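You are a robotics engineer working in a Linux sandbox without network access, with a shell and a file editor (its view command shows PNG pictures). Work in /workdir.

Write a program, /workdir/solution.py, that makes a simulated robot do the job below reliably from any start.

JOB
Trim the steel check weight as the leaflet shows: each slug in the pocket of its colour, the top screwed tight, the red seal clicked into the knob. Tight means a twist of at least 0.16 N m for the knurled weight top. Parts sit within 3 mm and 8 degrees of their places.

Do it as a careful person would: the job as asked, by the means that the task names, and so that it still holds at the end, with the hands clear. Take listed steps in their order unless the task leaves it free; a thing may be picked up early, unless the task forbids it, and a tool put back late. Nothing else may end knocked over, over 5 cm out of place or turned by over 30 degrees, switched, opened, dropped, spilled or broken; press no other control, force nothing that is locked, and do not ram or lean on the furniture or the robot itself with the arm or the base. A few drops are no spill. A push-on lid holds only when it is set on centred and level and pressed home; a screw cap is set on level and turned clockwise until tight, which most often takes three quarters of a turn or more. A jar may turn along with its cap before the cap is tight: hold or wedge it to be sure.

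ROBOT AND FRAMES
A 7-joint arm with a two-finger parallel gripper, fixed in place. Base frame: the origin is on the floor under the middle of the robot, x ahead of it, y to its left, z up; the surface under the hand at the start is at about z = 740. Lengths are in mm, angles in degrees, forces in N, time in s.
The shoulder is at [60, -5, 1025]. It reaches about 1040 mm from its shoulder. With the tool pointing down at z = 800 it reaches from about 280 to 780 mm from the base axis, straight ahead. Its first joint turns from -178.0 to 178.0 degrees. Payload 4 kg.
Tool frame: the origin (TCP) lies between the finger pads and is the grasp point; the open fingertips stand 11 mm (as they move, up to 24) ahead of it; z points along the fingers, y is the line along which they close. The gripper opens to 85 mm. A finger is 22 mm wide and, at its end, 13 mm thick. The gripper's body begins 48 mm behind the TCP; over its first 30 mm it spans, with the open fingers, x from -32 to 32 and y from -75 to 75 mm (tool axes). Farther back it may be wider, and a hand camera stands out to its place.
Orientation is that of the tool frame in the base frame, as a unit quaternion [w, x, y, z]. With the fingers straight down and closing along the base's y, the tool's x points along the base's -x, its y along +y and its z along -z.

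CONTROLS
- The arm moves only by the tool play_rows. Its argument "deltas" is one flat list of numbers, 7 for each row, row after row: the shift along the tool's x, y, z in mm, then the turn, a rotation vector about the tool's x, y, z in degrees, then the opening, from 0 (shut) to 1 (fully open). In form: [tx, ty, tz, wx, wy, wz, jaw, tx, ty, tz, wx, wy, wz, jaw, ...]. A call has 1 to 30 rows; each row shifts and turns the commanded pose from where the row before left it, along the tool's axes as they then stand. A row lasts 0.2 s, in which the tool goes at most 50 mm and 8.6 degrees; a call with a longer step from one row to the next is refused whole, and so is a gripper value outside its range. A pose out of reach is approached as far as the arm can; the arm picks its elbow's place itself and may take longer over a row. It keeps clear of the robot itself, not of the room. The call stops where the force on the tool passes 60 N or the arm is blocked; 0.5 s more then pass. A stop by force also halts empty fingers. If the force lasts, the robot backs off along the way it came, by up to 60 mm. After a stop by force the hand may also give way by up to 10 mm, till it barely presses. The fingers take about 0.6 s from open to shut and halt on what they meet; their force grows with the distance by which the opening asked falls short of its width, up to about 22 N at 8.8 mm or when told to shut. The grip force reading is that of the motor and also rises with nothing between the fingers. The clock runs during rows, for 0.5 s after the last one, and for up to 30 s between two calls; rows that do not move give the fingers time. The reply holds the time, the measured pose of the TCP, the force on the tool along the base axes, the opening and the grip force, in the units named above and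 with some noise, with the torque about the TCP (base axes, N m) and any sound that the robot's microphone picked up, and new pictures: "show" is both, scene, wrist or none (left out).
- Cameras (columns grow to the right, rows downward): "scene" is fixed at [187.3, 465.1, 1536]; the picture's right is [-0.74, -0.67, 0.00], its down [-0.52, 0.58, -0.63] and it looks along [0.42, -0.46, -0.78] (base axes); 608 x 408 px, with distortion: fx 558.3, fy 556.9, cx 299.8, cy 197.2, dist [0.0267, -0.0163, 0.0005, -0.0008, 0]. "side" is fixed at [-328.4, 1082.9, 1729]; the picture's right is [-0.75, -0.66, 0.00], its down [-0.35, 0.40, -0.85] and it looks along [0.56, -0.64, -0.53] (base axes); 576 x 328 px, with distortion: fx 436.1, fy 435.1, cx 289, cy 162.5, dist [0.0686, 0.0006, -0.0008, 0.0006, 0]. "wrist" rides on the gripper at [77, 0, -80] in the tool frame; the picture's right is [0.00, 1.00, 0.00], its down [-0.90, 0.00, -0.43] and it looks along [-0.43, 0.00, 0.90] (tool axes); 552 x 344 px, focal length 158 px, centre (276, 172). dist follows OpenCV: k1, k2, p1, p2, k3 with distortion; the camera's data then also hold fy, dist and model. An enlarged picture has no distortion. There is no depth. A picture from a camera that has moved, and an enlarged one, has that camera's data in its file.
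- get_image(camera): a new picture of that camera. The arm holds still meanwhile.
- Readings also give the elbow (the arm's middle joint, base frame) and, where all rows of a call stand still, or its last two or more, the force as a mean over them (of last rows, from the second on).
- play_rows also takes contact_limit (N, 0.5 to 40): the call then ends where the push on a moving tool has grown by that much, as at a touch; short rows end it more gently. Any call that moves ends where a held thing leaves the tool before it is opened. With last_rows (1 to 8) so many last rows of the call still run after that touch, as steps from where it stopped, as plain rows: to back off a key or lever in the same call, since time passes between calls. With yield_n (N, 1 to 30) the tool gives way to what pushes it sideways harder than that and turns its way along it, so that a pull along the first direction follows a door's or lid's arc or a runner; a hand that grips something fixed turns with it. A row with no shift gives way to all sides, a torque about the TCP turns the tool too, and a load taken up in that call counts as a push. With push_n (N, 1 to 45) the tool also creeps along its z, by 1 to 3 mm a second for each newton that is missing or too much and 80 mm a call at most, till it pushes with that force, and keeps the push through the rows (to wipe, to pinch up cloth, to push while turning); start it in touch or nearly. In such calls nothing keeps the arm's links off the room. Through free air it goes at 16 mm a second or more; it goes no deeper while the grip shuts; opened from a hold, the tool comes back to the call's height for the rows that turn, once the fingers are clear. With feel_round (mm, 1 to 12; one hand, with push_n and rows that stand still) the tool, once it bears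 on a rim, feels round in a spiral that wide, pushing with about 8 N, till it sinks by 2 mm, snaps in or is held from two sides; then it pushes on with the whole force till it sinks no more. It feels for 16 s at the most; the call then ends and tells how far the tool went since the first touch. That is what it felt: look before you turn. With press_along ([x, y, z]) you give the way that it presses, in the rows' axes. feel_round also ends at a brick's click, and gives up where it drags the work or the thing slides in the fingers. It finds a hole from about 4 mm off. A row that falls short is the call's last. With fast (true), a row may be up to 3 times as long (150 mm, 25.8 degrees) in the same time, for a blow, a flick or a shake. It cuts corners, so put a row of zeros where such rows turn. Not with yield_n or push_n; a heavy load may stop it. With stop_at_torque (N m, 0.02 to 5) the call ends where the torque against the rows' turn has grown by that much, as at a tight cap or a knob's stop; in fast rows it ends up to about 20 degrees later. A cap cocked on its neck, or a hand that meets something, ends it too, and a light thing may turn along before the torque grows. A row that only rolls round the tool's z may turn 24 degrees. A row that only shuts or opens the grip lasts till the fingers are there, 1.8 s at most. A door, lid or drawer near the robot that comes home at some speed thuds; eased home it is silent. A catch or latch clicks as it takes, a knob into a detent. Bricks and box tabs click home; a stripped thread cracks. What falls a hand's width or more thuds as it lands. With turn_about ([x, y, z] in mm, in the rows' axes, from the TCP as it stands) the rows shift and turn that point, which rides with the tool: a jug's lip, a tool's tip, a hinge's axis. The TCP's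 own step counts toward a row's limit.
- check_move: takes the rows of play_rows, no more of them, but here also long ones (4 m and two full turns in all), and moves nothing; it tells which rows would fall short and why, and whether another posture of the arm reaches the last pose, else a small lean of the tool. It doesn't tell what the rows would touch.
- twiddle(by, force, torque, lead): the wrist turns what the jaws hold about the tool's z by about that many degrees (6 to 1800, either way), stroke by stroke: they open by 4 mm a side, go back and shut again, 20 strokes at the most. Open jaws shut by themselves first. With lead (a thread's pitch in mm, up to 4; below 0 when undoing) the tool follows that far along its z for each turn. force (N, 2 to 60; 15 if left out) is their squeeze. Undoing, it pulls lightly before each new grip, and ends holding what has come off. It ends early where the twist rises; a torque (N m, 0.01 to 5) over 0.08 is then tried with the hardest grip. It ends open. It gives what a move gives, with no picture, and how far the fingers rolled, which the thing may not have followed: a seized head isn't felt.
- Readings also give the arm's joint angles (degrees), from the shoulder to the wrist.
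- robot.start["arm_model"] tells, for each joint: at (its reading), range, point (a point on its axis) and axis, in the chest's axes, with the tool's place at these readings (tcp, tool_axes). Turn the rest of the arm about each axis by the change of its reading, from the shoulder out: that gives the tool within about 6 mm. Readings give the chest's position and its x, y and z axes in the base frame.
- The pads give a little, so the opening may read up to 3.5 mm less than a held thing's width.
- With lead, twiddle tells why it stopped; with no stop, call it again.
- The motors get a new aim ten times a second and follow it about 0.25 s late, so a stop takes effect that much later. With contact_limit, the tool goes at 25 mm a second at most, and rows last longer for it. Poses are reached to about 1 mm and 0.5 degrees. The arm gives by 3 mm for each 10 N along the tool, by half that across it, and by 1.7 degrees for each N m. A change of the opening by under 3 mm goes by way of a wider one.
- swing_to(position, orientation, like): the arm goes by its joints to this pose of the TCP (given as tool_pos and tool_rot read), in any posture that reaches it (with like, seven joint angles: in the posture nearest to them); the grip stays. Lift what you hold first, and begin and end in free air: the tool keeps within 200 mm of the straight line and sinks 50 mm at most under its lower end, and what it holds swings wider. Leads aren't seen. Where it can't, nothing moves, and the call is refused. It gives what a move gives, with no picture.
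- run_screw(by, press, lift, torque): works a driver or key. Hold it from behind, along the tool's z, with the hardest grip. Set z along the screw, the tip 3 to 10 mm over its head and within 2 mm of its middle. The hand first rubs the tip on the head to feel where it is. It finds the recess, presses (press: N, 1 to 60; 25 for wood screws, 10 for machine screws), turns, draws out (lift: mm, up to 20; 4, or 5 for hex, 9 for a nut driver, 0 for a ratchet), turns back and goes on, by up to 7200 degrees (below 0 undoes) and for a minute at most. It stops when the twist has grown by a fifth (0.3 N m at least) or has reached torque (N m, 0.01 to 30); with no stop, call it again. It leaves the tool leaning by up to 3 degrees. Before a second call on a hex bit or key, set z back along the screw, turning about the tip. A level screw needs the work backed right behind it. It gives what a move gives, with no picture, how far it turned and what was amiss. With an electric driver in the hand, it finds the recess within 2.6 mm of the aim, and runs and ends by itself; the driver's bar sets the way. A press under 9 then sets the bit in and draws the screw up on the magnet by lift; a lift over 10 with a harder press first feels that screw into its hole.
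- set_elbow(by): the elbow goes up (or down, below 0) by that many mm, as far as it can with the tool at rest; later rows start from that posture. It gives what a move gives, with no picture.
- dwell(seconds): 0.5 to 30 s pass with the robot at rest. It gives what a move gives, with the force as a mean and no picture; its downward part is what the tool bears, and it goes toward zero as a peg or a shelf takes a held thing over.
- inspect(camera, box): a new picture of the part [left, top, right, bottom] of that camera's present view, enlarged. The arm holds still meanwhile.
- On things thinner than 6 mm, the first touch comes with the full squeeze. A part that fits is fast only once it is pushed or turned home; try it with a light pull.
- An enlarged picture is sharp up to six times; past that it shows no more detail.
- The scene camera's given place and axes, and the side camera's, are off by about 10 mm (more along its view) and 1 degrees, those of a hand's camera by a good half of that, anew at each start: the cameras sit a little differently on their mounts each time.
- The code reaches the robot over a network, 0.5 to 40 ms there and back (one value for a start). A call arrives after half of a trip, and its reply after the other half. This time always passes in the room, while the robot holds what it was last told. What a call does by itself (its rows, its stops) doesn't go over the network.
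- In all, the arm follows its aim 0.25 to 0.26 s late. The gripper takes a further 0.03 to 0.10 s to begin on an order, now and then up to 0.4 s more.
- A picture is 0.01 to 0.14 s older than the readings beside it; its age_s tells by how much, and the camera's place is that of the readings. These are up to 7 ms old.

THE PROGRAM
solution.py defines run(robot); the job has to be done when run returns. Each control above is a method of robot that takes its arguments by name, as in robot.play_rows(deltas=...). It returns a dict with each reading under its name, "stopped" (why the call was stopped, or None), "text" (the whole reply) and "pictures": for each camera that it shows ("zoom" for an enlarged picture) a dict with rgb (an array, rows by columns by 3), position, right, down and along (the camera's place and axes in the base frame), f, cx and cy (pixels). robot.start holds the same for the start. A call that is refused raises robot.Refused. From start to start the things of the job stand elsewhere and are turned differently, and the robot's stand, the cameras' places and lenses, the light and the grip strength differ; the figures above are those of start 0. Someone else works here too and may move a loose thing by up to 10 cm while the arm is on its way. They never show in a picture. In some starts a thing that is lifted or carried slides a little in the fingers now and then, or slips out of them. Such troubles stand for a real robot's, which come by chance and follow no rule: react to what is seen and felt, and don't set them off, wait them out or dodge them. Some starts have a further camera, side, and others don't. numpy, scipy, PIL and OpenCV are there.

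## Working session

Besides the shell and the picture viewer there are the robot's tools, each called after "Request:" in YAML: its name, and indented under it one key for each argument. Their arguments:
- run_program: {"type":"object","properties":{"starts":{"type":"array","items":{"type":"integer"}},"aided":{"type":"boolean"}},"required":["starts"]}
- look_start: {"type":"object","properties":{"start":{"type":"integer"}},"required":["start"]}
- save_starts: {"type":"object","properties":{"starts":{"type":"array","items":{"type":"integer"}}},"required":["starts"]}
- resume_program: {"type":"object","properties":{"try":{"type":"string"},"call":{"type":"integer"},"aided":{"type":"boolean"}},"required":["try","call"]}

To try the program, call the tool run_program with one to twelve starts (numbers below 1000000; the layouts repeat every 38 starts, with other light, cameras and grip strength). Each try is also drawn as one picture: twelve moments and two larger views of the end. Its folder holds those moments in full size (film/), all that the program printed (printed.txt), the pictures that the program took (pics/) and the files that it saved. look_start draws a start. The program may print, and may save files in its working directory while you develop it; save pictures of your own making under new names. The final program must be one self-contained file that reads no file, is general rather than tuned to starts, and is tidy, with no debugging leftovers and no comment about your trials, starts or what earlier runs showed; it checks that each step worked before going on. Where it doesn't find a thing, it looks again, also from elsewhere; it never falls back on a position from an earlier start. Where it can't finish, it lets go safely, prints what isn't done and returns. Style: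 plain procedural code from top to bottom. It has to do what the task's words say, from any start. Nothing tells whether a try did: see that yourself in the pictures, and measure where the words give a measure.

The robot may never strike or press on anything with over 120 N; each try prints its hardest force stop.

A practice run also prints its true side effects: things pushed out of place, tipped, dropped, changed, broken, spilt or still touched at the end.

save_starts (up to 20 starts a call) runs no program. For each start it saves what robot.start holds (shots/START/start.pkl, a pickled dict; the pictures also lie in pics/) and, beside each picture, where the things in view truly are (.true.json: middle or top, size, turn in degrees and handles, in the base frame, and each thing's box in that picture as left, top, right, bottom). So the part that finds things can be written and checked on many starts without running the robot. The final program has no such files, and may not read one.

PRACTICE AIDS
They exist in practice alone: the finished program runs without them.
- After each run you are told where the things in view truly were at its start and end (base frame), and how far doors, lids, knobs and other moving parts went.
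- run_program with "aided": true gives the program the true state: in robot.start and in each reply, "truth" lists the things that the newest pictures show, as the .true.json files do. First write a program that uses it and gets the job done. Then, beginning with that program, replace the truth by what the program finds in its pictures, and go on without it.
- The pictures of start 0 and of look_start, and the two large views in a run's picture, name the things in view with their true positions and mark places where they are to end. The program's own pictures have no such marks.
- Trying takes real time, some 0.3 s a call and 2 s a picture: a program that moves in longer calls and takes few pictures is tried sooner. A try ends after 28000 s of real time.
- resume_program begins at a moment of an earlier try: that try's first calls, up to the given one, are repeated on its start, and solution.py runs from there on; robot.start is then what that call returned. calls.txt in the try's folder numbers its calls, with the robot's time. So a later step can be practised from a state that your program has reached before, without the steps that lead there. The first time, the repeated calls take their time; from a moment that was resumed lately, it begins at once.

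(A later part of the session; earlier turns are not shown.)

Request:
run_program:
  starts: [23,68,0,5,9,16]
  aided: true

```text
start 23: the program ran to its end; ended at 678 s after 535 calls; force stops 0; side effects: none; picture: runs/034_start23/film.png
truly, at the start (base frame, mm): red tipped slug middle [484.0, 362.0, 754.0], turned -78.0 degrees; blue tipped slug middle [446.0, 354.0, 754.0], turned 106.0 degrees; green tipped slug middle [552.0, 51.0, 754.0], turned 177.0 degrees; yellow tipped slug middle [653.0, 106.0, 754.0], turned -12.0 degrees; knurled weight top middle [482.0, -49.0, 768.0], turned 23.0 degrees; red seal middle [621.0, 370.0, 748.0], turned -32.0 degrees; check weight body middle [535.0, 140.0, 788.0], turned -90.0 degrees
truly, at the end (base frame, mm): red tipped slug middle [548.0, 153.0, 834.0], turned -105.0 degrees; blue tipped slug middle [547.0, 127.0, 834.0], turned 76.0 degrees; green tipped slug middle [522.0, 128.0, 834.0], turned 162.0 degrees; yellow tipped slug middle [522.0, 152.0, 834.0], turned -9.0 degrees; knurled weight top middle [535.0, 140.0, 852.0], turned -59.0 degrees; red seal middle [535.0, 140.0, 882.0], turned -46.0 degrees; check weight body middle [535.0, 140.0, 788.0], turned -90.0 degrees; slug holder middle [545.0, 290.0, 747.0], turned -90.0 degrees; check weight leaflet middle [806.0, 106.0, 873.0], turned -86.0 degrees
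Trying the top again: dropped on purpose
Trying the top again: no clear way for the hand was found
The top was screwed on by 3.0 turns, to 0.40 N m.
Done: the slugs are in their pockets, the top is tight and the seal has clicked in.

start 68: the program ran to its end; ended at 653 s after 547 calls; force stops 0; side effects: none; picture: runs/034_start68/film.png
truly, at the start (base frame, mm): red tipped slug middle [624.0, 110.0, 754.0], turned 117.0 degrees; blue tipped slug middle [640.0, 228.0, 754.0], turned 66.0 degrees; green tipped slug middle [609.0, 160.0, 754.0], turned -16.0 degrees; yellow tipped slug middle [826.0, 139.0, 754.0], turned -113.0 degrees; knurled weight top middle [762.0, 5.0, 768.0], turned -145.0 degrees; red seal middle [686.0, 278.0, 748.0], turned -139.0 degrees; red plug middle [365.0, -320.0, 747.0], turned 90.0 degrees
truly, at the end (base frame, mm): red tipped slug middle [748.0, 203.0, 834.0], turned 116.0 degrees; blue tipped slug middle [748.0, 177.0, 834.0], turned 80.0 degrees; green tipped slug middle [723.0, 178.0, 834.0], turned -15.0 degrees; yellow tipped slug middle [722.0, 203.0, 834.0], turned -54.0 degrees; knurled weight top middle [735.0, 190.0, 852.0], turned 144.0 degrees; red seal middle [735.0, 190.0, 882.0], turned -104.0 degrees; check weight body middle [735.0, 190.0, 788.0], turned -90.0 degrees; slug holder middle [745.0, 340.0, 747.0], turned -90.0 degrees; check weight leaflet middle [1004.0, 151.0, 873.0], turned -92.0 degrees
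Trying the top again: dropped on purpose
Trying the top again: the top has left the fingers
The top was screwed on by 3.0 turns, to 0.45 N m.
Done: the slugs are in their pockets, the top is tight and the seal has clicked in.

start 0: the program ran to its end; ended at 1489 s after 1683 calls; force stops 0; side effects: none; picture: runs/034_start0/film.png
truly, at the start (base frame, mm): red tipped slug middle [510.0, 212.0, 754.0], turned 158.0 degrees; blue tipped slug middle [606.0, 30.0, 754.0], turned 55.0 degrees; green tipped slug middle [699.0, 99.0, 754.0], turned -95.0 degrees; yellow tipped slug middle [663.0, 187.0, 754.0], turned 7.0 degrees; knurled weight top middle [559.0, -54.0, 768.0], turned -49.0 degrees; red seal middle [461.0, 236.0, 748.0], turned 119.0 degrees; check weight body middle [585.0, 140.0, 788.0], turned -90.0 degrees
truly, at the end (base frame, mm): red tipped slug middle [598.0, 153.0, 834.0], turned -171.0 degrees; blue tipped slug middle [598.0, 127.0, 834.0], turned 94.0 degrees; green tipped slug middle [572.0, 127.0, 834.0], turned -96.0 degrees; yellow tipped slug middle [572.0, 152.0, 834.0], turned 18.0 degrees; knurled weight top middle [534.0, -225.0, 771.0], turned -72.0 degrees; red seal middle [461.0, 236.0, 748.0], turned 119.0 degrees; check weight body middle [585.0, 140.0, 788.0], turned -90.0 degrees; slug holder middle [595.0, 290.0, 747.0], turned -90.0 degrees; check weight leaflet middle [870.0, 97.0, 873.0], turned -91.0 degrees
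Trying the top again: dropped on purpose
Trying the top again: the fingers have no room or reach for the top
Trying the top again: the fingers have no room or reach for the top
Trying the top again: the fingers have no room or reach for the top
Trying the top again: the fingers have no room or reach for the top
Trying the top again: the fingers have no room or reach for the top
Trying the top again: the fingers have no room or reach for the top
Trying the top again: the fingers have no room or reach for the top
Trying the top again: the fingers have no room or reach for the top
Trying the top again: the fingers have no room or reach for the top
Trying the top again: the fingers have no room or reach for the top
Trying the top again: the fingers have no room or reach for the top
Trying the top again: the fingers have no room or reach for the top
Trying the top again: the fingers have no room or reach for the top
Trying the top again: the fingers have no room or reach for the top
Trying the top again: the fingers have no room or reach for the top
Trying the top again: the fingers have no room or reach for the top
Trying the top again: the fingers have no room or reach for the top
Trying the top again: the fingers have no room or reach for the top
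Trying the top again: the fingers have no room or reach for the top
Stopped: the top could not be fitted
Not done: top, seal

start 5: the program ran to its end; ended at 417 s after 309 calls; force stops 0; side effects: none; picture: runs/034_start5/film.png
truly, at the start (base frame, mm): red tipped slug middle [433.0, 529.0, 754.0], turned 105.0 degrees; blue tipped slug middle [592.0, 393.0, 754.0], turned 61.0 degrees; green tipped slug middle [317.0, 384.0, 754.0], turned -144.0 degrees; yellow tipped slug middle [470.0, 569.0, 754.0], turned 50.0 degrees; knurled weight top middle [590.0, 473.0, 768.0], turned 174.0 degrees; red seal middle [320.0, 466.0, 748.0], turned -17.0 degrees; check weight body middle [410.0, 435.0, 788.0], turned 0.0 degrees
truly, at the end (base frame, mm): red tipped slug middle [398.0, 448.0, 834.0], turned 98.0 degrees; blue tipped slug middle [422.0, 447.0, 834.0], turned 64.0 degrees; green tipped slug middle [422.0, 423.0, 834.0], turned -155.0 degrees; yellow tipped slug middle [397.0, 423.0, 834.0], turned 57.0 degrees; knurled weight top middle [410.0, 435.0, 852.0], turned -102.0 degrees; red seal middle [410.0, 435.0, 882.0], turned -101.0 degrees; check weight body middle [410.0, 435.0, 788.0], turned 0.0 degrees; slug holder middle [260.0, 445.0, 747.0], turned 0.0 degrees; check weight leaflet middle [391.0, 703.0, 873.0], turned -1.0 degrees
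Trying the top again: dropped on purpose
The top was screwed on by 3.0 turns, to 0.38 N m.
Done: the slugs are in their pockets, the top is tight and the seal has clicked in.

start 9: the program ran to its end; ended at 264 s after 242 calls; force stops 0; side effects: none; picture: runs/034_start9/film.png
truly, at the start (base frame, mm): red tipped slug middle [361.0, -267.0, 754.0], turned 134.0 degrees; blue tipped slug middle [698.0, -104.0, 754.0], turned 118.0 degrees; green tipped slug middle [591.0, -355.0, 754.0], turned -13.0 degrees; yellow tipped slug middle [378.0, -325.0, 754.0], turned 104.0 degrees; knurled weight top middle [425.0, -414.0, 768.0], turned -103.0 degrees; red seal middle [526.0, -197.0, 748.0], turned -161.0 degrees; pan carrier middle [728.0, -14.0, 748.0], turned -130.0 degrees; slug holder middle [626.0, -215.0, 747.0], turned -135.0 degrees; check weight body middle [513.0, -314.0, 788.0], turned -135.0 degrees
truly, at the end (base frame, mm): red tipped slug middle [531.0, -314.0, 834.0], turned 146.0 degrees; blue tipped slug middle [512.0, -332.0, 834.0], turned 99.0 degrees; green tipped slug middle [495.0, -315.0, 834.0], turned -18.0 degrees; yellow tipped slug middle [513.0, -297.0, 834.0], turned 119.0 degrees; knurled weight top middle [331.0, -516.0, 776.0], turned 99.0 degrees; red seal middle [526.0, -197.0, 748.0], turned -161.0 degrees; check weight body middle [513.0, -314.0, 788.0], turned -135.0 degrees; slug holder middle [626.0, -215.0, 747.0], turned -135.0 degrees; check weight leaflet middle [683.0, -507.0, 873.0], turned -136.0 degrees; round pan middle [838.0, -138.0, 753.0], turned -45.0 degrees; pan carrier middle [728.0, -14.0, 748.0], turned -130.0 degrees
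Trying the top again: dropped on purpose
One view of the table was left out: the arm fell short
Trying the top again: the arm fell short
Trying the top again: the arm fell short
Trying the top again: the arm fell short
Trying the top again: the arm fell short
Trying the top again: the arm fell short
Trying the top again: the arm fell short
Trying the top again: the arm fell short
Trying the top again: the arm fell short
Trying the top again: the arm fell short
Trying the top again: the arm fell short
Trying the top again: the arm fell short
Trying the top again: the arm fell short
Trying the top again: the arm fell short
Trying the top again: the arm fell short
Trying the top again: the arm fell short
Trying the top again: the arm fell short
Trying the top again: the arm fell short
Trying the top again: the arm fell short
Trying the top again: the arm fell short
Stopped: the top could not be fitted
Not done: top, seal

start 16: the program ran to its end; ended at 535 s after 395 calls; force stops 0; side effects: none; picture: runs/034_start16/film.png
truly, at the start (base frame, mm): red tipped slug middle [170.0, 571.0, 754.0], turned 174.0 degrees; blue tipped slug middle [286.0, 513.0, 754.0], turned -102.0 degrees; green tipped slug middle [255.0, 645.0, 754.0], turned -46.0 degrees; yellow tipped slug middle [323.0, 737.0, 754.0], turned 147.0 degrees; knurled weight top middle [433.0, 543.0, 768.0], turned -151.0 degrees; red seal middle [225.0, 531.0, 748.0], turned -91.0 degrees; check weight body middle [315.0, 583.0, 788.0], turned -45.0 degrees
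truly, at the end (base frame, mm): red tipped slug middle [315.0, 601.0, 834.0], turned 166.0 degrees; blue tipped slug middle [332.0, 583.0, 834.0], turned -87.0 degrees; green tipped slug middle [315.0, 566.0, 834.0], turned -115.0 degrees; yellow tipped slug middle [297.0, 583.0, 834.0], turned 51.0 degrees; knurled weight top middle [315.0, 583.0, 852.0], turned 159.0 degrees; red seal middle [315.0, 583.0, 882.0], turned -100.0 degrees; check weight body middle [315.0, 583.0, 788.0], turned -45.0 degrees; slug holder middle [216.0, 696.0, 747.0], turned -45.0 degrees; check weight leaflet middle [511.0, 783.0, 873.0], turned -46.0 degrees
Trying the top again: dropped on purpose
Trying the top again: no clear way for the hand was found
The top was screwed on by 3.0 turns, to 0.48 N m.
Done: the slugs are in their pockets, the top is tight and the seal has clicked in.
```

```bash
cd /workdir && ls && ls runs | tail -20 && grep -n "SHORT" runs/034_start9/log.txt | head -30
```

```text
dev
mk.sh
mont.py
pics
runs
shots
solution.py
src
src_c3
src_c4
src_c5
start0
summ.py
summ2.py
t.py
t2.py
t3.py
v
032_start61
032_start63
033_start64
033_start65
033_start66
033_start67
033_start68
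033_start69
033_start70
033_start71
033_start72
033_start73
033_start74
033_start75
034_start0
034_start16
034_start23
034_start5
034_start68
034_start9
67:[224.8 c195]    SHORT clock: 229.2 tool_pos: [475.1, -338.4, 1049.8] tool_rot: [0.054, 0.94, -0.294, 0.166] wrist_force: [-0.3, -0.1, 0.9] moment: [0.03, -0.02, 0.0] grip_width: 59.9 grip_force: 0.2 joint angles: [-175.3, -44.1, -87.5, 86.8, -59.5, 81.0, 50.8] elbow: [354.9, 38.2, 1321.0] out of reach, approached as far as the arm can: row 12 (row 12: joint 1 at its end (1 is at the shoulder); short by 5.0 mm and 0.0 d [-175.3, -44.1, -87.5, 86.8, -59.5, 81.0, 50.8] wanted [ 308.7 -574.3 1049.5  -34.8   20. ]
70:[231.2 c204]    SHORT clock: 234.0 tool_pos: [504.7, -337.8, 1033.6] tool_rot: [0.056, 0.934, -0.313, 0.165] wrist_force: [0.2, 0.6, 0.6] moment: [-0.06, -0.01, -0.01] grip_width: 59.9 grip_force: 0.0 joint angles: [-175.4, -48.5, -87.4, 84.6, -63.2, 81.5, 46.4] elbow: [377.0, 36.7, 1298.7] out of reach, approached as far as the arm can: row 2 (row 2: joint 1 at its end (1 is at the shoulder); short by 33.0 mm and 2.0  [-175.4, -48.5, -87.4, 84.6, -63.2, 81.5, 46.4] wanted [ 427.5 -606.4  842.7  -58.8   20. ]
73:[234.9 c206]    SHORT clock: 235.6 tool_pos: [505.0, -336.8, 1033.3] tool_rot: [0.055, 0.936, -0.306, 0.166] wrist_force: [-0.1, -0.1, 0.7] moment: [-0.01, -0.01, 0.03] grip_width: 59.9 grip_force: 0.0 joint angles: [-175.4, -47.4, -89.0, 84.7, -62.0, 80.3, 46.6] elbow: [371.8, 35.9, 1305.3] out of reach, approached as far as the arm can: row 1 (row 1: joint 1 at its end (1 is at the shoulder); short by 15.0 mm and 7.0 [-175.4, -47.4, -89.0, 84.7, -62.0, 80.3, 46.6] wanted [ 498.4 -316.   944.5    5.2    0. ]
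76:[236.4 c208]    SHORT clock: 237.3 tool_pos: [507.5, -325.8, 1006.6] tool_rot: [0.052, 0.909, -0.396, 0.116] wrist_force: [0.0, -0.3, -0.5] moment: [0.02, -0.03, 0.02] grip_width: 59.9 grip_force: 0.2 joint angles: [-175.3, -51.3, -90.0, 81.8, -59.2, 82.6, 32.0] elbow: [391.4, 40.4, 1281.2] out of reach, approached as far as the arm can: row 2 (row 2: joint 1 at its end (1 is at the shoulder); short by 5.0 mm and 2.0 d [-175.3, -51.3, -90.0, 81.8, -59.2, 82.6, 32.0] wanted [ 509.4 -300.2  944.5  -74.8    0. ]
79:[238.2 c210]    SHORT clock: 238.9 tool_pos: [507.3, -324.6, 1005.7] tool_rot: [0.052, 0.91, -0.395, 0.117] wrist_force: [-0.6, 0.0, 0.0] moment: [-0.03, -0.02, -0.03] grip_width: 59.9 grip_force: 0.0 joint angles: [-175.1, -51.3, -90.0, 82.1, -59.2, 82.5, 32.2] elbow: [389.1, 40.0, 1285.6] out of reach, approached as far as the arm can: row 1 (row 1: joint 1 at its end (1 is at the shoulder); short by 20.0 mm and 6.0  [-175.1, -51.3, -90.0, 82.1, -59.2, 82.5, 32.2] wanted [ 501.  -306.1  944.5  -34.8    0. ]
82:[239.7 c212]    SHORT clock: 240.5 tool_pos: [508.2, -323.9, 1005.9] tool_rot: [0.051, 0.912, -0.391, 0.111] wrist_force: [-0.1, 0.0, -0.3] moment: [-0.03, -0.03, -0.01] grip_width: 59.9 grip_force: 0.2 joint angles: [-175.4, -52.3, -88.9, 81.2, -60.0, 84.3, 32.7] elbow: [394.3, 40.8, 1279.4] out of reach, approached as far as the arm can: row 1 (row 1: joint 1 at its end (1 is at the shoulder); short by 9.0 mm and 7.0 [-175.4, -52.3, -88.9, 81.2, -60.0, 84.3, 32.7] wanted [ 498.4 -316.   944.5    5.2    0. ]
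85:[241.3 c214]    SHORT clock: 242.1 tool_pos: [508.1, -319.3, 997.8] tool_rot: [0.049, 0.901, -0.419, 0.101] wrist_force: [1.1, -1.5, 1.2] moment: [0.02, 0.0, 0.03] grip_width: 59.9 grip_force: 0.0 joint angles: [-175.2, -52.6, -90.0, 81.2, -58.9, 83.9, 28.3] elbow: [396.6, 39.6, 1274.0] out of reach, approached as far as the arm can: row 1 (row 1: joint 1 at its end (1 is at the shoulder); short by 7.0 mm and 4.0 degre [-175.2, -52.6, -90.0, 81.2, -58.9, 83.9, 28.3] wanted [ 509.4 -300.2  944.5  -74.8    0. ]
88:[242.9 c216]    SHORT clock: 243.6 tool_pos: [509.0, -318.0, 996.9] tool_rot: [0.048, 0.903, -0.415, 0.102] wrist_force: [-0.7, 0.3, 0.9] moment: [0.01, -0.02, 0.0] grip_width: 59.9 grip_force: 0.0 joint angles: [-175.0, -52.6, -90.1, 81.3, -58.9, 83.8, 28.8] elbow: [392.9, 43.4, 1275.6] out of reach, approached as far as the arm can: row 1 (row 1: joint 1 at its end (1 is at the shoulder); short by 18.0 mm and 6.0 deg [-175.0, -52.6, -90.1, 81.3, -58.9, 83.8, 28.8] wanted [ 501.  -306.1  944.5  -34.8    0. ]
91:[244.4 c218]    SHORT clock: 245.2 tool_pos: [507.6, -317.4, 994.8] tool_rot: [0.046, 0.909, -0.403, 0.096] wrist_force: [-0.6, -0.4, -0.3] moment: [0.02, 0.0, -0.01] grip_width: 59.9 grip_force: 0.2 joint angles: [-175.5, -53.5, -89.2, 81.1, -59.8, 85.2, 30.9] elbow: [399.0, 38.0, 1267.5] out of reach, approached as far as the arm can: row 1 (row 1: joint 1 at its end (1 is at the shoulder); short by 5.0 mm and 5.0 de [-175.5, -53.5, -89.2, 81.1, -59.8, 85.2, 30.9] wanted [ 498.4 -316.   944.5    5.2    0. ]
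94:[246.0 c220]    SHORT clock: 246.8 tool_pos: [509.4, -315.4, 993.6] tool_rot: [0.046, 0.906, -0.409, 0.097] wrist_force: [-0.1, 0.3, -0.2] moment: [0.03, -0.05, -0.01] grip_width: 59.9 grip_force: 0.1 joint angles: [-175.0, -53.1, -90.1, 81.2, -59.1, 84.3, 29.3] elbow: [397.9, 41.5, 1273.8] out of reach, approached as far as the arm can: row 1 (row 1: joint 1 at its end (1 is at the shoulder); short by 11.0 mm and 6.0  [-175.0, -53.1, -90.1, 81.2, -59.1, 84.3, 29.3] wanted [ 509.4 -300.2  944.5  -74.8    0. ]
97:[247.6 c222]    SHORT clock: 248.3 tool_pos: [509.0, -315.3, 992.5] tool_rot: [0.043, 0.908, -0.407, 0.093] wrist_force: [0.5, -0.4, 0.5] moment: [0.06, -0.03, -0.04] grip_width: 59.9 grip_force: 0.1 joint angles: [-175.4, -55.1, -87.3, 81.0, -61.6, 87.0, 30.9] elbow: [406.4, 41.2, 1261.9] out of reach, approached as far as the arm can: row 1 (row 1: joint 1 at its end (1 is at the shoulder); short by 16.0 mm and 6.0 d [-175.4, -55.1, -87.3, 81.0, -61.6, 87.0, 30.9] wanted [ 501.  -306.1  944.5  -34.8    0. ]
100:[249.2 c224]    SHORT clock: 249.9 tool_pos: [509.6, -314.1, 992.3] tool_rot: [0.043, 0.911, -0.399, 0.094] wrist_force: [-0.8, -0.2, -0.8] moment: [0.01, -0.02, 0.01] grip_width: 59.9 grip_force: 0.1 joint angles: [-175.3, -54.1, -88.8, 81.1, -60.5, 85.9, 31.4] elbow: [401.3, 43.4, 1268.5] out of reach, approached as far as the arm can: row 1 (row 1: joint 1 at its end (1 is at the shoulder); short by 7.0 mm and 7.0 d [-175.3, -54.1, -88.8, 81.1, -60.5, 85.9, 31.4] wanted [ 498.4 -316.   944.5    5.2    0. ]
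103:[250.8 c226]    SHORT clock: 251.5 tool_pos: [510.4, -312.8, 990.4] tool_rot: [0.043, 0.908, -0.408, 0.088] wrist_force: [0.4, 0.1, 0.5] moment: [0.01, 0.03, -0.02] grip_width: 59.9 grip_force: 0.2 joint angles: [-175.5, -54.6, -88.8, 80.4, -60.3, 86.6, 29.8] elbow: [403.8, 37.8, 1265.1] out of reach, approached as far as the arm can: row 1 (row 1: joint 1 at its end (1 is at the shoulder); short by 11.0 mm and 6.0 deg [-175.5, -54.6, -88.8, 80.4, -60.3, 86.6, 29.8] wanted [ 509.4 -300.2  944.5  -74.8    0. ]
106:[252.3 c228]    SHORT clock: 253.1 tool_pos: [511.5, -312.7, 989.6] tool_rot: [0.043, 0.91, -0.404, 0.088] wrist_force: [-0.5, -0.1, 0.7] moment: [-0.01, -0.02, 0.02] grip_width: 59.9 grip_force: 0.1 joint angles: [-175.5, -54.5, -89.0, 80.4, -60.4, 86.5, 30.3] elbow: [400.7, 43.0, 1265.4] out of reach, approached as far as the arm can: row 1 (row 1: joint 1 at its end (1 is at the shoulder); short by 14.0 mm and 6.0 d [-175.5, -54.5, -89.0, 80.4, -60.4, 86.5, 30.3] wanted [ 501.  -306.1  944.5  -34.8    0. ]
109:[253.9 c230]    SHORT clock: 254.6 tool_pos: [512.0, -311.1, 989.5] tool_rot: [0.042, 0.915, -0.392, 0.088] wrist_force: [-0.1, -0.8, 0.0] moment: [-0.01, 0.03, -0.03] grip_width: 59.9 grip_force: 0.1 joint angles: [-175.4, -54.3, -89.3, 80.5, -60.3, 86.3, 31.5] elbow: [406.8, 36.5, 1265.3] out of reach, approached as far as the arm can: row 1 (row 1: joint 1 at its end (1 is at the shoulder); short by 7.0 mm and 7.0 d [-175.4, -54.3, -89.3, 80.5, -60.3, 86.3, 31.5] wanted [ 498.4 -316.   944.5    5.2    0. ]
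112:[255.4 c232]    SHORT clock: 256.2 tool_pos: [512.7, -310.1, 988.6] tool_rot: [0.042, 0.911, -0.401, 0.088] wrist_force: [0.3, -0.3, -0.4] moment: [0.01, 0.0, -0.01] grip_width: 59.9 grip_force: 0.0 joint angles: [-175.1, -54.6, -89.0, 80.6, -60.4, 86.3, 30.3] elbow: [406.0, 39.7, 1264.3] out of reach, approached as far as the arm can: row 1 (row 1: joint 1 at its end (1 is at the shoulder); short by 9.0 mm and 7.0 deg [-175.1, -54.6, -89.0, 80.6, -60.4, 86.3, 30.3] wanted [ 509.4 -300.2  944.5  -74.8    0. ]
115:[257.0 c234]    SHORT clock: 257.7 tool_pos: [513.6, -309.7, 987.6] tool_rot: [0.042, 0.911, -0.4, 0.088] wrist_force: [-0.2, 0.3, -0.6] moment: [0.0, 0.0, 0.0] grip_width: 59.9 grip_force: 0.1 joint angles: [-175.1, -54.7, -89.1, 80.5, -60.5, 86.3, 30.3] elbow: [406.0, 40.2, 1264.7] out of reach, approached as far as the arm can: row 1 (row 1: joint 1 at its end (1 is at the shoulder); short by 15.0 mm and 5.0 degrees [-175.1, -54.7, -89.1, 80.5, -60.5, 86.3, 30.3] wanted [ 501.  -306.1  944.5  -34.8    0. ]
118:[258.6 c236]    SHORT clock: 259.3 tool_pos: [513.8, -308.9, 987.5] tool_rot: [0.039, 0.914, -0.394, 0.087] wrist_force: [0.3, -0.7, 0.4] moment: [0.0, 0.01, 0.0] grip_width: 59.9 grip_force: 0.0 joint angles: [-175.3, -54.5, -89.5, 80.4, -60.4, 86.5, 31.1] elbow: [403.0, 37.3, 1267.2] out of reach, approached as far as the arm can: row 1 (row 1: joint 1 at its end (1 is at the shoulder); short by 7.0 mm and 7.0 degree [-175.3, -54.5, -89.5, 80.4, -60.4, 86.5, 31.1] wanted [ 498.4 -316.   944.5    5.2    0. ]
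121:[260.1 c238]    SHORT clock: 260.9 tool_pos: [513.9, -308.7, 985.9] tool_rot: [0.042, 0.911, -0.401, 0.084] wrist_force: [-0.5, 0.3, 0.0] moment: [-0.03, 0.02, -0.01] grip_width: 59.9 grip_force: 0.1 joint angles: [-175.2, -54.9, -89.3, 80.3, -60.3, 86.6, 30.0] elbow: [406.9, 40.1, 1261.8] out of reach, approached as far as the arm can: row 1 (row 1: joint 1 at its end (1 is at the shoulder); short by 10.0 mm and 7.0 d [-175.2, -54.9, -89.3, 80.3, -60.3, 86.6, 30.0] wanted [ 509.4 -300.2  944.5  -74.8    0. ]
124:[261.7 c240]    SHORT clock: 262.4 tool_pos: [513.8, -307.5, 985.2] tool_rot: [0.042, 0.913, -0.397, 0.085] wrist_force: [0.3, -0.6, -0.3] moment: [0.02, -0.02, 0.02] grip_width: 59.9 grip_force: 0.1 joint angles: [-175.1, -54.8, -89.4, 80.6, -60.3, 86.4, 30.6] elbow: [404.4, 42.7, 1261.3] out of reach, approached as far as the arm can: row 1 (row 1: joint 1 at its end (1 is at the shoulder); short by 15.0 mm and 5.0 d [-175.1, -54.8, -89.4, 80.6, -60.3, 86.4, 30.6] wanted [ 501.  -306.1  944.5  -34.8    0. ]
129:[263.2 c242]    SHORT clock: 264.0 tool_pos: [515.8, -306.7, 998.6] tool_rot: [0.042, 0.913, -0.397, 0.085] wrist_force: [-0.6, -0.4, -0.4] moment: [0.01, 0.03, 0.02] grip_width: 59.9 grip_force: 0.0 joint angles: [-175.2, -54.0, -89.0, 78.7, -59.6, 87.8, 29.4] elbow: [401.7, 41.7, 1265.7] out of reach, approached as far as the arm can: row 1 (row 1: joint 1 at its end (1 is at the shoulder); short by 12.0 mm and 1.0 d [-175.2, -54.0, -89.0, 78.7, -59.6, 87.8, 29.4] wanted [ 513.8 -307.5 1060.   -47.1   10.9]
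```

```bash
cd /workdir && cat src/a_head.py src/b_arm.py
```

```text
"""Trim the steel check weight: slugs into their pockets, top screwed tight, seal clicked in.

Lengths are in mm, angles in degrees. A hand pose is [x, y, z, heading, lean]: the heading is
that of the camera's side of the hand, and a positive lean tips the fingers towards it.
A part is a dict with its name, the middle of its foot and its axis from foot to head.
"""
from functools import lru_cache
from itertools import product, takewhile

import cv2
import numpy as np
from scipy.optimize import least_squares, minimize
from scipy.spatial.transform import Rotation

UP = np.array([0.0, 0.0, 1.0])
CIRCLE = np.array([[np.cos(angle), np.sin(angle), 0.0] for angle in np.arange(24) * np.pi / 12])

# Every part is a stack of cylinders along its axis: (from, to, radius).
SLUG_RADIUS = {"red": 9.5, "green": 8.0, "blue": 6.5, "yellow": 5.5}
SHAPES = {name: [(0, 28, radius)] for name, radius in SLUG_RADIUS.items()}
SHAPES["top"] = [(0, 30, 36), (30, 42, 11), (42, 56, 18)]
SHAPES["seal"] = [(0, 7, 4), (7, 17, 8)]
SHAPES["body"] = [(0, 82, 45), (82, 96, 30)]
RESTING_TILTS = {**dict.fromkeys(SLUG_RADIUS, (0, 90)), "top": (0, 90, 125, 180), "seal": (0, 56, 90, 180)}
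LOOSE = [*SLUG_RADIUS, "top", "seal"]  # in the leaflet's order
GRIP_DEPTH = {**dict.fromkeys(SLUG_RADIUS, 9.0), "top": 13.0, "seal": 8.0}
SEAT_DEPTH = {**dict.fromkeys(SLUG_RADIUS, 16.0), "top": 7.0, "seal": 7.0}

TABLE_GUESS = 740.0
BODY_HEIGHT = 96.0
KNOB_HEIGHT = 140.0  # above the table, with the top screwed home
POCKET_CIRCLE = 17.68
RING_OFFSET = 1.75  # from a slug's radius to that of the coloured ring round its pocket
KNOB_HOLE_EDGES = (4.95, 0.0), (4.25, 0.7)  # radius and depth of the two edges of its chamfer
THREAD_PITCH = 1.5
TOP_HOME_DEPTH = 12.0  # SEAT_DEPTH is where it rests on the thread
SAFE_TWIST = 0.21  # N m: the 0.16 that counts as tight, and a margin for the sensor's noise
FIRM_TWIST = 0.31  # N m: no need to turn any harder
RACK_HEIGHT = 15.0
LEAFLET_WIDTH, LEAFLET_HEIGHT, LEAFLET_DEPTH = 420.0, 270.0, 260.0
WORK_RADIUS = 430.0  # round the body

EASY_REACH = 540.0  # from the base axis, where the hand can take almost any heading and lean
FULL_OPENING = 85.0
JAW_PLAY = 9.0  # how much wider than a part the fingers open
STANDOFF = 45.0  # how far short of a grip the hand stands to look
FLOOR_GAP = 1.7  # between the fingertips and what a part rests on

arm = {}
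bench = {}


class Trouble(Exception):
    """A step did not work out; the message says what was seen or felt."""


def label(name):
    return name + " slug" if name in SLUG_RADIUS else name


def unit(vector):
    return vector / np.linalg.norm(vector)


def level(heading):
    """Horizontal unit vector(s) with this heading."""
    angle = np.radians(heading)
    return np.stack([np.cos(angle), np.sin(angle), 0 * angle], -1)


def heading_of(vector):
    return np.degrees(np.arctan2(vector[1], vector[0]))


def wrap(angle):
    return (angle + 180.0) % 360.0 - 180.0


def turned(rotation_vector):
    return Rotation.from_rotvec(rotation_vector, degrees=True).as_matrix()


# ---------------------------------------------------------------- moving the arm

def frame(pose):
    """The tool's axes, as columns, at a hand pose."""
    ahead = level(pose[3])
    lean = np.radians(pose[4])
    x = ahead * np.cos(lean) + UP * np.sin(lean)
    z = ahead * np.sin(lean) - UP * np.cos(lean)
    return np.column_stack([x, [ahead[1], -ahead[0], 0.0], z])


def shifted(pose, shift):
    return np.concatenate([pose[:3] + shift, pose[3:]])


def backed(pose, distance):
    """The pose this far back along the fingers."""
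    return shifted(pose, -distance * frame(pose)[:, 2])


def outward(point):
    """The heading from the shoulder to a point."""
    return heading_of(np.subtract(point[:3], arm["shoulder"]))


def hand_pose(point, heading, lean):
    """A pose whose heading is counted so that the wrist does not wind up."""
    return np.array([*point, outward(point) + wrap(heading - outward(point)), lean])


def tip_reach(opening):
    """How far the fingertips stand ahead of the TCP at this opening."""
    return np.interp(opening, [0, 20, 35, 50, 65, 85], [24.0, 24.0, 23.0, 21.0, 18.0, 11.0])


def learn_arm(start):
    """Take the shoulder's place and the lengths of the links from the arm's model."""
    model = start["arm_model"]
    points = np.array(model["point"])
    arm["shoulder"] = np.array(start["chest position"]) + [points[0][0], points[0][1], points[1][2]]
    ends = [points[1], points[3], points[5], np.array(model["tcp"])]
    arm["links"] = np.linalg.norm(np.diff(ends, axis=0), axis=1)


def joints_for(pose):
    """Joint angles with the elbow up, or None where the pose is not within easy reach."""
    upper, fore, hand = arm["links"]
    axes = frame(pose)
    reach = pose[:3] - hand * axes[:, 2] - arm["shoulder"]
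    span = np.linalg.norm(reach)
    if not 290 < span < upper + fore - 5 or np.hypot(*reach[:2]) < 200:
        return None
    bearing = heading_of(reach)
    elbow = np.arccos((span ** 2 - upper ** 2 - fore ** 2) / (2 * upper * fore))
    shoulder = np.arccos(reach[2] / span) - np.arctan2(fore * np.sin(elbow), upper + fore * np.cos(elbow))
    forearm = level(bearing) * np.sin(shoulder + elbow) + UP * np.cos(shoulder + elbow)
    side = level(bearing + 90)
    hinge = np.cross(forearm, axes[:, 2])
    bend = np.degrees(np.arccos(forearm @ axes[:, 2]))
    twist = -np.degrees(np.arctan2(np.cross(side, hinge) @ forearm, side @ hinge))
    roll = np.degrees(np.arctan2(np.cross(hinge, axes[:, 1]) @ axes[:, 2], -hinge @ axes[:, 1]))
    if not 12 < bend < 112 or abs(twist) > 100 or abs(roll) > 160 or abs(bearing) > 168:
        return None
    return [bearing, np.degrees(shoulder), 0.0, np.degrees(elbow), twist, bend, roll]


def note(reply):
    """Keep the readings of a reply."""
    w, x, y, z = reply["tool_rot"]
    arm.update(reply=reply, at=np.array(reply["tool_pos"], float), width=reply["grip_width"],
               axes=Rotation.from_quat([x, y, z, w]).as_matrix(), heard=arm["heard"] + (reply.get("heard") or ""))
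    return reply


def take_stock():
    """After a stop, go on from where the tool really is."""
    x, y, z = arm["axes"].T
    arm.update(pose=hand_pose(arm["at"], heading_of(y) + 90, np.degrees(np.arctan2(x[2], -z[2]))), aim=arm["axes"])


def between(start, end, step, turn):
    """Evenly spaced poses after start up to end."""
    change = end - start
    count = max(np.linalg.norm(change[:3]) / step, np.linalg.norm(change[3:]) / turn, 1)
    return np.linspace(start, end, int(np.ceil(count)) + 1)[1:]


def play(poses, **options):
    """Take the hand through these poses; return why it stopped, or None."""
    for first in range(0, len(poses), 30):
        deltas = []
        for pose in poses[first:first + 30]:
            axes = frame(pose)
            deltas += [*arm["aim"].T @ (pose[:3] - arm["pose"][:3]),
                       *Rotation.from_matrix(arm["aim"].T @ axes).as_rotvec(degrees=True),
                       arm["opening"] / FULL_OPENING]
            arm.update(pose=np.array(pose, float), aim=axes)
        try:
            reply = note(arm["robot"].play_rows(deltas=[float(value) for value in deltas], **options))
        except arm["robot"].Refused as refusal:
            take_stock()
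            raise Trouble(f"a move was refused: {refusal}") from refusal
        short = "push_n" not in options and np.linalg.norm(arm["at"] - arm["pose"][:3]) > 12
        if reply["stopped"] or short or "push_n" in options:
            take_stock()
        if arm["held"] and "left the tool" in (reply["stopped"] or ""):
            note(arm["robot"].dwell(seconds=1.0))
        if arm["held"] and arm["width"] < arm["held"]["width"] - 4:
            name, arm["held"] = arm["held"]["name"], None
            raise Trouble(f"the {label(name)} has left the fingers")
        if reply["stopped"] or short:
            return reply["stopped"] or "the arm fell short"
    return None


def move(pose, step=25.0, turn=8.0, **options):
    """A straight move and a moment of rest; return why it stopped, or None."""
    stopped = play([*between(arm["pose"], pose, step, turn), pose], **options)
    # Part of the miss at the end of one move is still there at the end of the next.
    arm["pose"][:3] += 0.5 * (arm["at"] - arm["pose"][:3])
    return stopped


def settle(pose, tolerance):
    """Move to a pose in free air and correct till the readings show the hand there."""
    for _ in range(6):
        stopped = move(pose)
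        if stopped:
            raise Trouble(stopped)
        miss = arm["at"] - pose[:3]
        if np.hypot(*miss[:2]) < tolerance and abs(miss[2]) < 2 * tolerance:
            return


def feel_to(pose, force):
    """Move slowly towards a pose; return whether something stopped the hand."""
    return move(pose, step=3.0, contact_limit=force) is not None


def set_jaws(opening):
    arm["opening"] = float(np.clip(opening, 0, FULL_OPENING))
    play([arm["pose"]] * 4)


def raise_elbow():
    """Bring the elbow back up if it has wandered sideways, where the arm reaches less."""
    if abs(arm["reply"]["joint angles"][2]) > 20:
        try:
            note(arm["robot"].set_elbow(by=200))
        except arm["robot"].Refused as refusal:
            print("The elbow stays where it is:", refusal)


def swing(pose):
    """Go to a pose by the joints, into the posture with the elbow up unless the robot's mast is in its way."""
    x, y, z, w = Rotation.from_matrix(frame(pose)).as_quat().tolist()
    for posture in ({"like": np.array(joints_for(pose)).tolist()}, {}):
        try:
            reply = note(arm["robot"].swing_to(position=pose[:3].tolist(), orientation=[w, x, y, z], **posture))
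            break
        except arm["robot"].Refused:
            continue
    else:
        raise Trouble("the arm found no way to its viewpoint")
    arm.update(pose=np.array(pose, float), aim=frame(pose))
    if reply["stopped"]:
        take_stock()
        raise Trouble("the arm was stopped on its way: " + reply["stopped"])
    note(arm["robot"].dwell(seconds=0.5))
```

```bash
cd /workdir && cat src/f_room.py
```

```text
# ---------------------------------------------------------------- keeping clear of things

def hand_boxes(opening, held=None):
    """The hand as boxes (lowest corner, highest corner) in the tool's axes, each mirrored in y; fingers first."""
    half, inner, tip = opening / 2, max(opening / 2 - 12, 0), tip_reach(opening)
    boxes = [[(-11, half, tip - 38), (11, half + 13, tip)], [(-15, half, -45), (15, half + 30, tip - 35)],
             [(-15, inner, -100), (15, 75, -28)], [(-20, inner, -80), (20, 50, -20)], [(-36, 0, -130), (36, 45, -48)],
             [(-55, 0, -120), (-30, 20, -75)], [(30, 0, -115), (98, 16, -72)], [(30, 0, -175), (80, 46, -115)],
             [(-48, 0, -200), (48, 48, -130)], [(-62, 0, -400), (62, 62, -200)]]
    if held:
        points = np.concatenate(outlines(held, 1.0))
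        boxes.append([points.min(0) * [1, 0, 1], points.max(0)])
    return np.array(boxes, float)


def finger_corners():
    """The corners of the boxes of both fingers where they stand now."""
    return [arm["at"] + (np.array(list(product(*box.T))) * [1, side, 1]) @ arm["axes"].T
            for box in hand_boxes(arm["width"])[:2] for side in (1, -1)]


def lowest(pose, boxes):
    """The height of the lowest corner of each box."""
    return pose[2] + (boxes * frame(pose)[2]).min(1).sum(1)


def gap(pose, boxes, points):
    """The distance from the boxes to the nearest of these points, up to 25 mm."""
    local = (points - pose[:3]) @ frame(pose)
    local[:, 1] = abs(local[:, 1])
    near = local[((local > boxes[:, 0].min(0) - 25) & (local < boxes[:, 1].max(0) + 25)).all(1)][:, None]
    outside = np.maximum(np.maximum(boxes[:, 0] - near, near - boxes[:, 1]), 0)
    return float(np.sqrt((outside ** 2).sum(-1).min(initial=625.0)))


@lru_cache(maxsize=None)
def own_surface(name):
    """Points all over a part, in its own axes."""
    points = []
    for start, end, radius in SHAPES[name]:
        pitch = 2.0 if radius < 20 else 3.0
        circles = [(along, radius) for along in np.arange(start, end, 2 * pitch)]
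        for along, across in circles + list(product((start, end), np.arange(radius, 0, -pitch))):
            points.append(level(np.linspace(0, 360, int(2 * np.pi * across / pitch) + 2)) * across + UP * along)
    return np.concatenate(points)


def surface(part):
    return part["foot"] + own_surface(part["name"]) @ basis(part)


def obstacles(without=None):
    """Points on the known parts and on the leaflets."""
    clouds = [surface(part) for name, part in bench["parts"].items() if name != without]
    for corners in bench["leaflets"]:
        for foot in (corners[0::3], corners[2::3]):
            left, right = np.linspace(foot, corners[1::3], 26).swapaxes(0, 1)
            clouds.append(np.linspace(left, right, 36).reshape(-1, 3))
    return np.concatenate(clouds)


def find_leaflets(picture):
    """The corners of the tent-shaped leaflets behind the body, found by their long front edges."""
    body = bench["parts"]["body"]["foot"]
    depths, sides = np.arange(90, 520, 4.0), np.arange(-900, 901, 4.0)
    runs = {}
    for heading in outward(body) + np.arange(-75, 76, 1.5):
        grid = body + depths[:, None, None] * level(heading) + sides[:, None] * level(heading + 90)
        bare, paper = (sample(picture, picture[name], grid) > 0 for name in ("table", "steel"))
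        edge = bare[:-20] & paper[2:-18] & paper[10:-10] & paper[20:]
        runs[heading] = cv2.blur(edge.astype(np.float32), (int(LEAFLET_WIDTH / 4), 1))
    heading = max(runs, key=lambda heading: runs[heading][:, abs(sides) < 250].max())
    leaflets = []
    for stretch in (abs(sides) < 250, sides > 400, sides < -400):
        nearby = [other for other in runs if abs(other - heading) < 12]
        facing = max(nearby, key=lambda other: runs[other][:, stretch].max())
        edge = runs[facing] * stretch
        depth, side = np.unravel_index(edge.argmax(), edge.shape)
        if edge.max() > 0.35:
            back, along = level(facing), level(facing + 90)
            front = body + (depths[depth] + 2) * back + sides[side] * along
            gable = np.array([0 * back, LEAFLET_DEPTH / 2 * back + LEAFLET_HEIGHT * UP, LEAFLET_DEPTH * back])
            leaflets.append(np.concatenate([front + gable + end * LEAFLET_WIDTH * along for end in (-0.505, 0.505)]))
    return leaflets


def chart(picture):
    """Note where the table is bare and where it holds something unknown."""
    things = [outlines(part, 6.0) for part in bench["parts"].values()]
    known = shown(picture, things + [[corners] for corners in finger_corners() + bench["leaflets"]])
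    table = sample(picture, cv2.GaussianBlur(picture["table"], (0, 0), 1.5) + 2, bench["cells"]) - 2
    hidden = sample(picture, known, bench["cells"]) > 0.5
    bench["bare"] |= (table > -0.4) & ~hidden
    bench["littered"] = (bench["littered"] | (table > -1.5) & ~hidden) & ~bench["bare"]
    for part in bench["parts"].values():
        bench["littered"] &= np.linalg.norm((bench["cells"] - middle_of(part))[..., :2], axis=-1) > 9


def litter_cost(poses, boxes):
    """How near the hand comes to unknown things on the table, which are taken to be low."""
    cells = bench["cells"][bench["littered"] & (np.linalg.norm(bench["cells"] - poses[0][:3], axis=-1) < 170)]
    low, high = (min(gap(pose, boxes, cells + height * UP) for pose in poses) for height in (RACK_HEIGHT - 1, 32))
    return (40 + abs(poses[0][4]) / 2) * (low < 1.5) + 3 * max(6 - low, 0) + max(6 - high, 0)


def within_reach(pose):
    """The pose itself, or the nearest one on the line to the shoulder that the arm can reach."""
    for pull in (0, 15, 30, 50, -30, 80, -60, 120, 170, -110, 230, 300):
        nearer = shifted(pose, -pull * level(outward(pose)))
        if joints_for(nearer) is not None:
            return nearer
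    return pose


def route(goal):
    """The lowest way up, across and down to a pose that keeps clear of everything known, or None."""
    start, points = arm["pose"], obstacles()
    boxes = hand_boxes(arm["held"]["width"] if arm["held"] else max(arm["opening"], arm["width"]), arm["held"])
    headroom = bench["table"] + (40 if arm["held"] else 62)

    def clear(poses, margin, floor):
        return all(joints_for(pose) is not None and lowest(pose, boxes).min() > floor
                   and gap(pose, boxes, points) >= margin for pose in poses)

    if not clear([goal], 1, bench["table"]):
        return None
    rises = 0, 15, 30, 50, 75, 100, 130, 170, 220, 280, 340
    for roundabout, rise, straightened in product((False, True), rises, (False, True)):
        height = min(start[2], goal[2]) + rise
        above = [np.array([*end[:2], max(end[2], height), *end[3:]]) for end in (start, goal)]
        corners = [within_reach(pose) if pose[2] > end[2] else pose for pose, end in zip(above, (start, goal))]
        if roundabout:
            corners[1:1] = [shifted(end, (EASY_REACH - np.hypot(*end[:2])) * level(outward(end))) for end in corners]
        if straightened:
            x, y, z, heading, _ = np.mean(corners[1:3] if roundabout else corners, axis=0)
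            corners.insert(len(corners) // 2, within_reach(hand_pose([x, y, max(z, height)], heading, 8)))
        across = [pose for ends in zip(corners, corners[1:]) for pose in between(*ends, 12, 6)]
        legs = [(start, corners[0]), (goal, corners[-1])]
        if clear([corners[0], *across], 14, headroom) and all(
                clear(between(end, corner, 10, 6), min(gap(end, boxes, points) - 1, 5), 0) for end, corner in legs):
            return corners
    return None


def travel(goal):
    """Go to a pose by a clear way, feeling the way down to it."""
    corners = route(goal)
    if corners is None:
        bench["failed poses"].append(goal)
        raise Trouble("no clear way for the hand was found")
    poses = []
    for start, end in zip([arm["pose"], *corners], corners):
        if abs(end - start).max() > 0.01:
            poses += [*between(start, end, 22 if arm["held"] else 32, 8), end]
    stopped = play(poses) or move(goal, step=8.0, contact_limit=15)
    if stopped:
        bench["failed poses"].append(goal)
        raise Trouble(stopped)


def carry_low(goal):
    """Take the held part towards a goal just above the table, as far as the way is clear."""
    boxes, points = hand_boxes(arm["held"]["width"], arm["held"]), obstacles()
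    start = shifted(arm["pose"], 8 * UP)

    def clear(pose):
        return (joints_for(pose) is not None and gap(pose, boxes, points) > 18
                and lowest(pose, boxes).min() > bench["table"] + 35)

    stopped = play(list(takewhile(clear, [start, *between(start, np.array([*goal[:2], start[2], *goal[3:]]), 16, 8)])))
    if stopped:
        raise Trouble(stopped)


def times_failed(pose):
    """How often the hand has had trouble at or near a pose since it last picked something up."""
    return sum((abs(pose - other) < [15, 15, 15, 20, 15]).all() for other in bench["failed poses"])


def raise_hand():
    """Take the hand straight up, well above the work."""
    move(within_reach(shifted(arm["pose"], max(TABLE_GUESS + 320 - arm["pose"][2], 0) * UP)))


# ---------------------------------------------------------------- looking for the parts

def still_loose():
    return [name for name in LOOSE if name not in bench["fitted"] and name != (arm["held"] or {}).get("name")]


def survey(back, aside):
    """Look over the table from high above, this far behind the body and to the left of it."""
    body = bench["parts"]["body"]["foot"]
    ahead = outward(body)
    point = body - back * level(ahead) + aside * level(ahead + 90) + 310 * UP
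    travel(within_reach(hand_pose(point, ahead, 20)))
    picture = panorama()
    if "cells" not in bench:
        bench["green"] = np.percentile(sample(picture, tints(picture["rgb"])["green"], plane_grid(body, 200, 4)), 70)
        bench["leaflets"] = find_leaflets(with_clues(picture))
        bench["cells"] = plane_grid(body, WORK_RADIUS + 60, 4)
        bench["bare"], bench["littered"] = np.zeros((2, *bench["cells"].shape[:2]), bool)
    picture = with_clues(picture)
    found = recognise(picture, still_loose(), body + 14 * UP, WORK_RADIUS)
    for name, part in found.items():
        known = bench["parts"].get(name)
        if (known is None or part["likeness"] > known["likeness"]
                or part["likeness"] > 0.7 and apart(part, known) < 120):
            bench["parts"][name] = part
    chart(picture)


def search(name):
    """Look from one place after another till a part shows clearly; else take the best of what showed."""
    shift = 70 * min(bench["vain searches"], 1) * level(137 * bench["vain searches"])  # new views each time
    for back, aside in ((110, 0), (110, 210), (110, -210), (250, 0), (20, 330), (20, -330), (0, 0)):
        try:
            survey(back + shift[0], aside + shift[1])
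        except Trouble as trouble:
            print("One view of the table was left out:", trouble)
        if bench["parts"].get(name, {}).get("likeness", 0) > 0.6:
            break
    if name not in bench["parts"]:
        bench["mistaken"].clear()
        bench["vain searches"] += 1
        raise Trouble(f"the {label(name)} was not found")
    return bench["parts"][name]


def examine(part):
    """Look closely at the place of a part; return whether it is still about there."""
    name, middle = part["name"], middle_of(part)
    picture = with_clues(close_up(middle, 72 if name == "top" else 48), part)
    kin = [other for other in still_loose() if (other == "top") == (name == "top")]
    found = recognise(picture, kin, middle, 70)
    bench["parts"].pop(name)
    bench["parts"].update({other: seen for other, seen in found.items() if other == name or seen["likeness"] > 0.7})
    if name in found:
        chart(picture)
    else:
        bench["mistaken"].append(part)
        bench["failed poses"].append(arm["pose"].copy())
    return name in found


def in_sight(part, pose):
    """Whether no other known part hides the foot of this one from the camera at a pose."""
    sight = np.linspace(part["foot"], camera_at(pose[:3], frame(pose))["eye"], 50)
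    return not within(sight, [other for name, other in bench["parts"].items() if name != part["name"]], 3)


def new_viewpoint(part):
    """A pose that shows a part from another side, if it is not plain how it rests and there is one; else None."""
    usual = tilt_of(part) == 0 and part["floor"] == bench["table"]
    if len(part["eyes"]) >= 3 or part["likeness"] > (0.83 if usual else 0.99):
        return None
    middle, options = middle_of(part), []
    for turn, lean, distance in product(range(-120, 121, 40), (-20, 0, 20), (80, 130)):
        pose = backed(hand_pose(middle, outward(middle) + turn, lean), distance)
        way = unit(camera_at(pose[:3], frame(pose))["eye"] - middle)
        novelty = min(np.degrees(np.arccos(min(way @ unit(eye - middle), 1))) for eye in part["eyes"])
        if novelty > 20 and joints_for(pose) is not None and in_sight(part, pose) and not times_failed(pose):
            options.append((min(novelty, 45) - abs(turn) / 20 - distance / 10, pose))
    options.sort(key=lambda option: -option[0])
    boxes, points = hand_boxes(max(arm["opening"], arm["width"])), obstacles()
    return next((pose for _, pose in options if gap(pose, boxes, points) > 15 and route(pose) is not None), None)
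```

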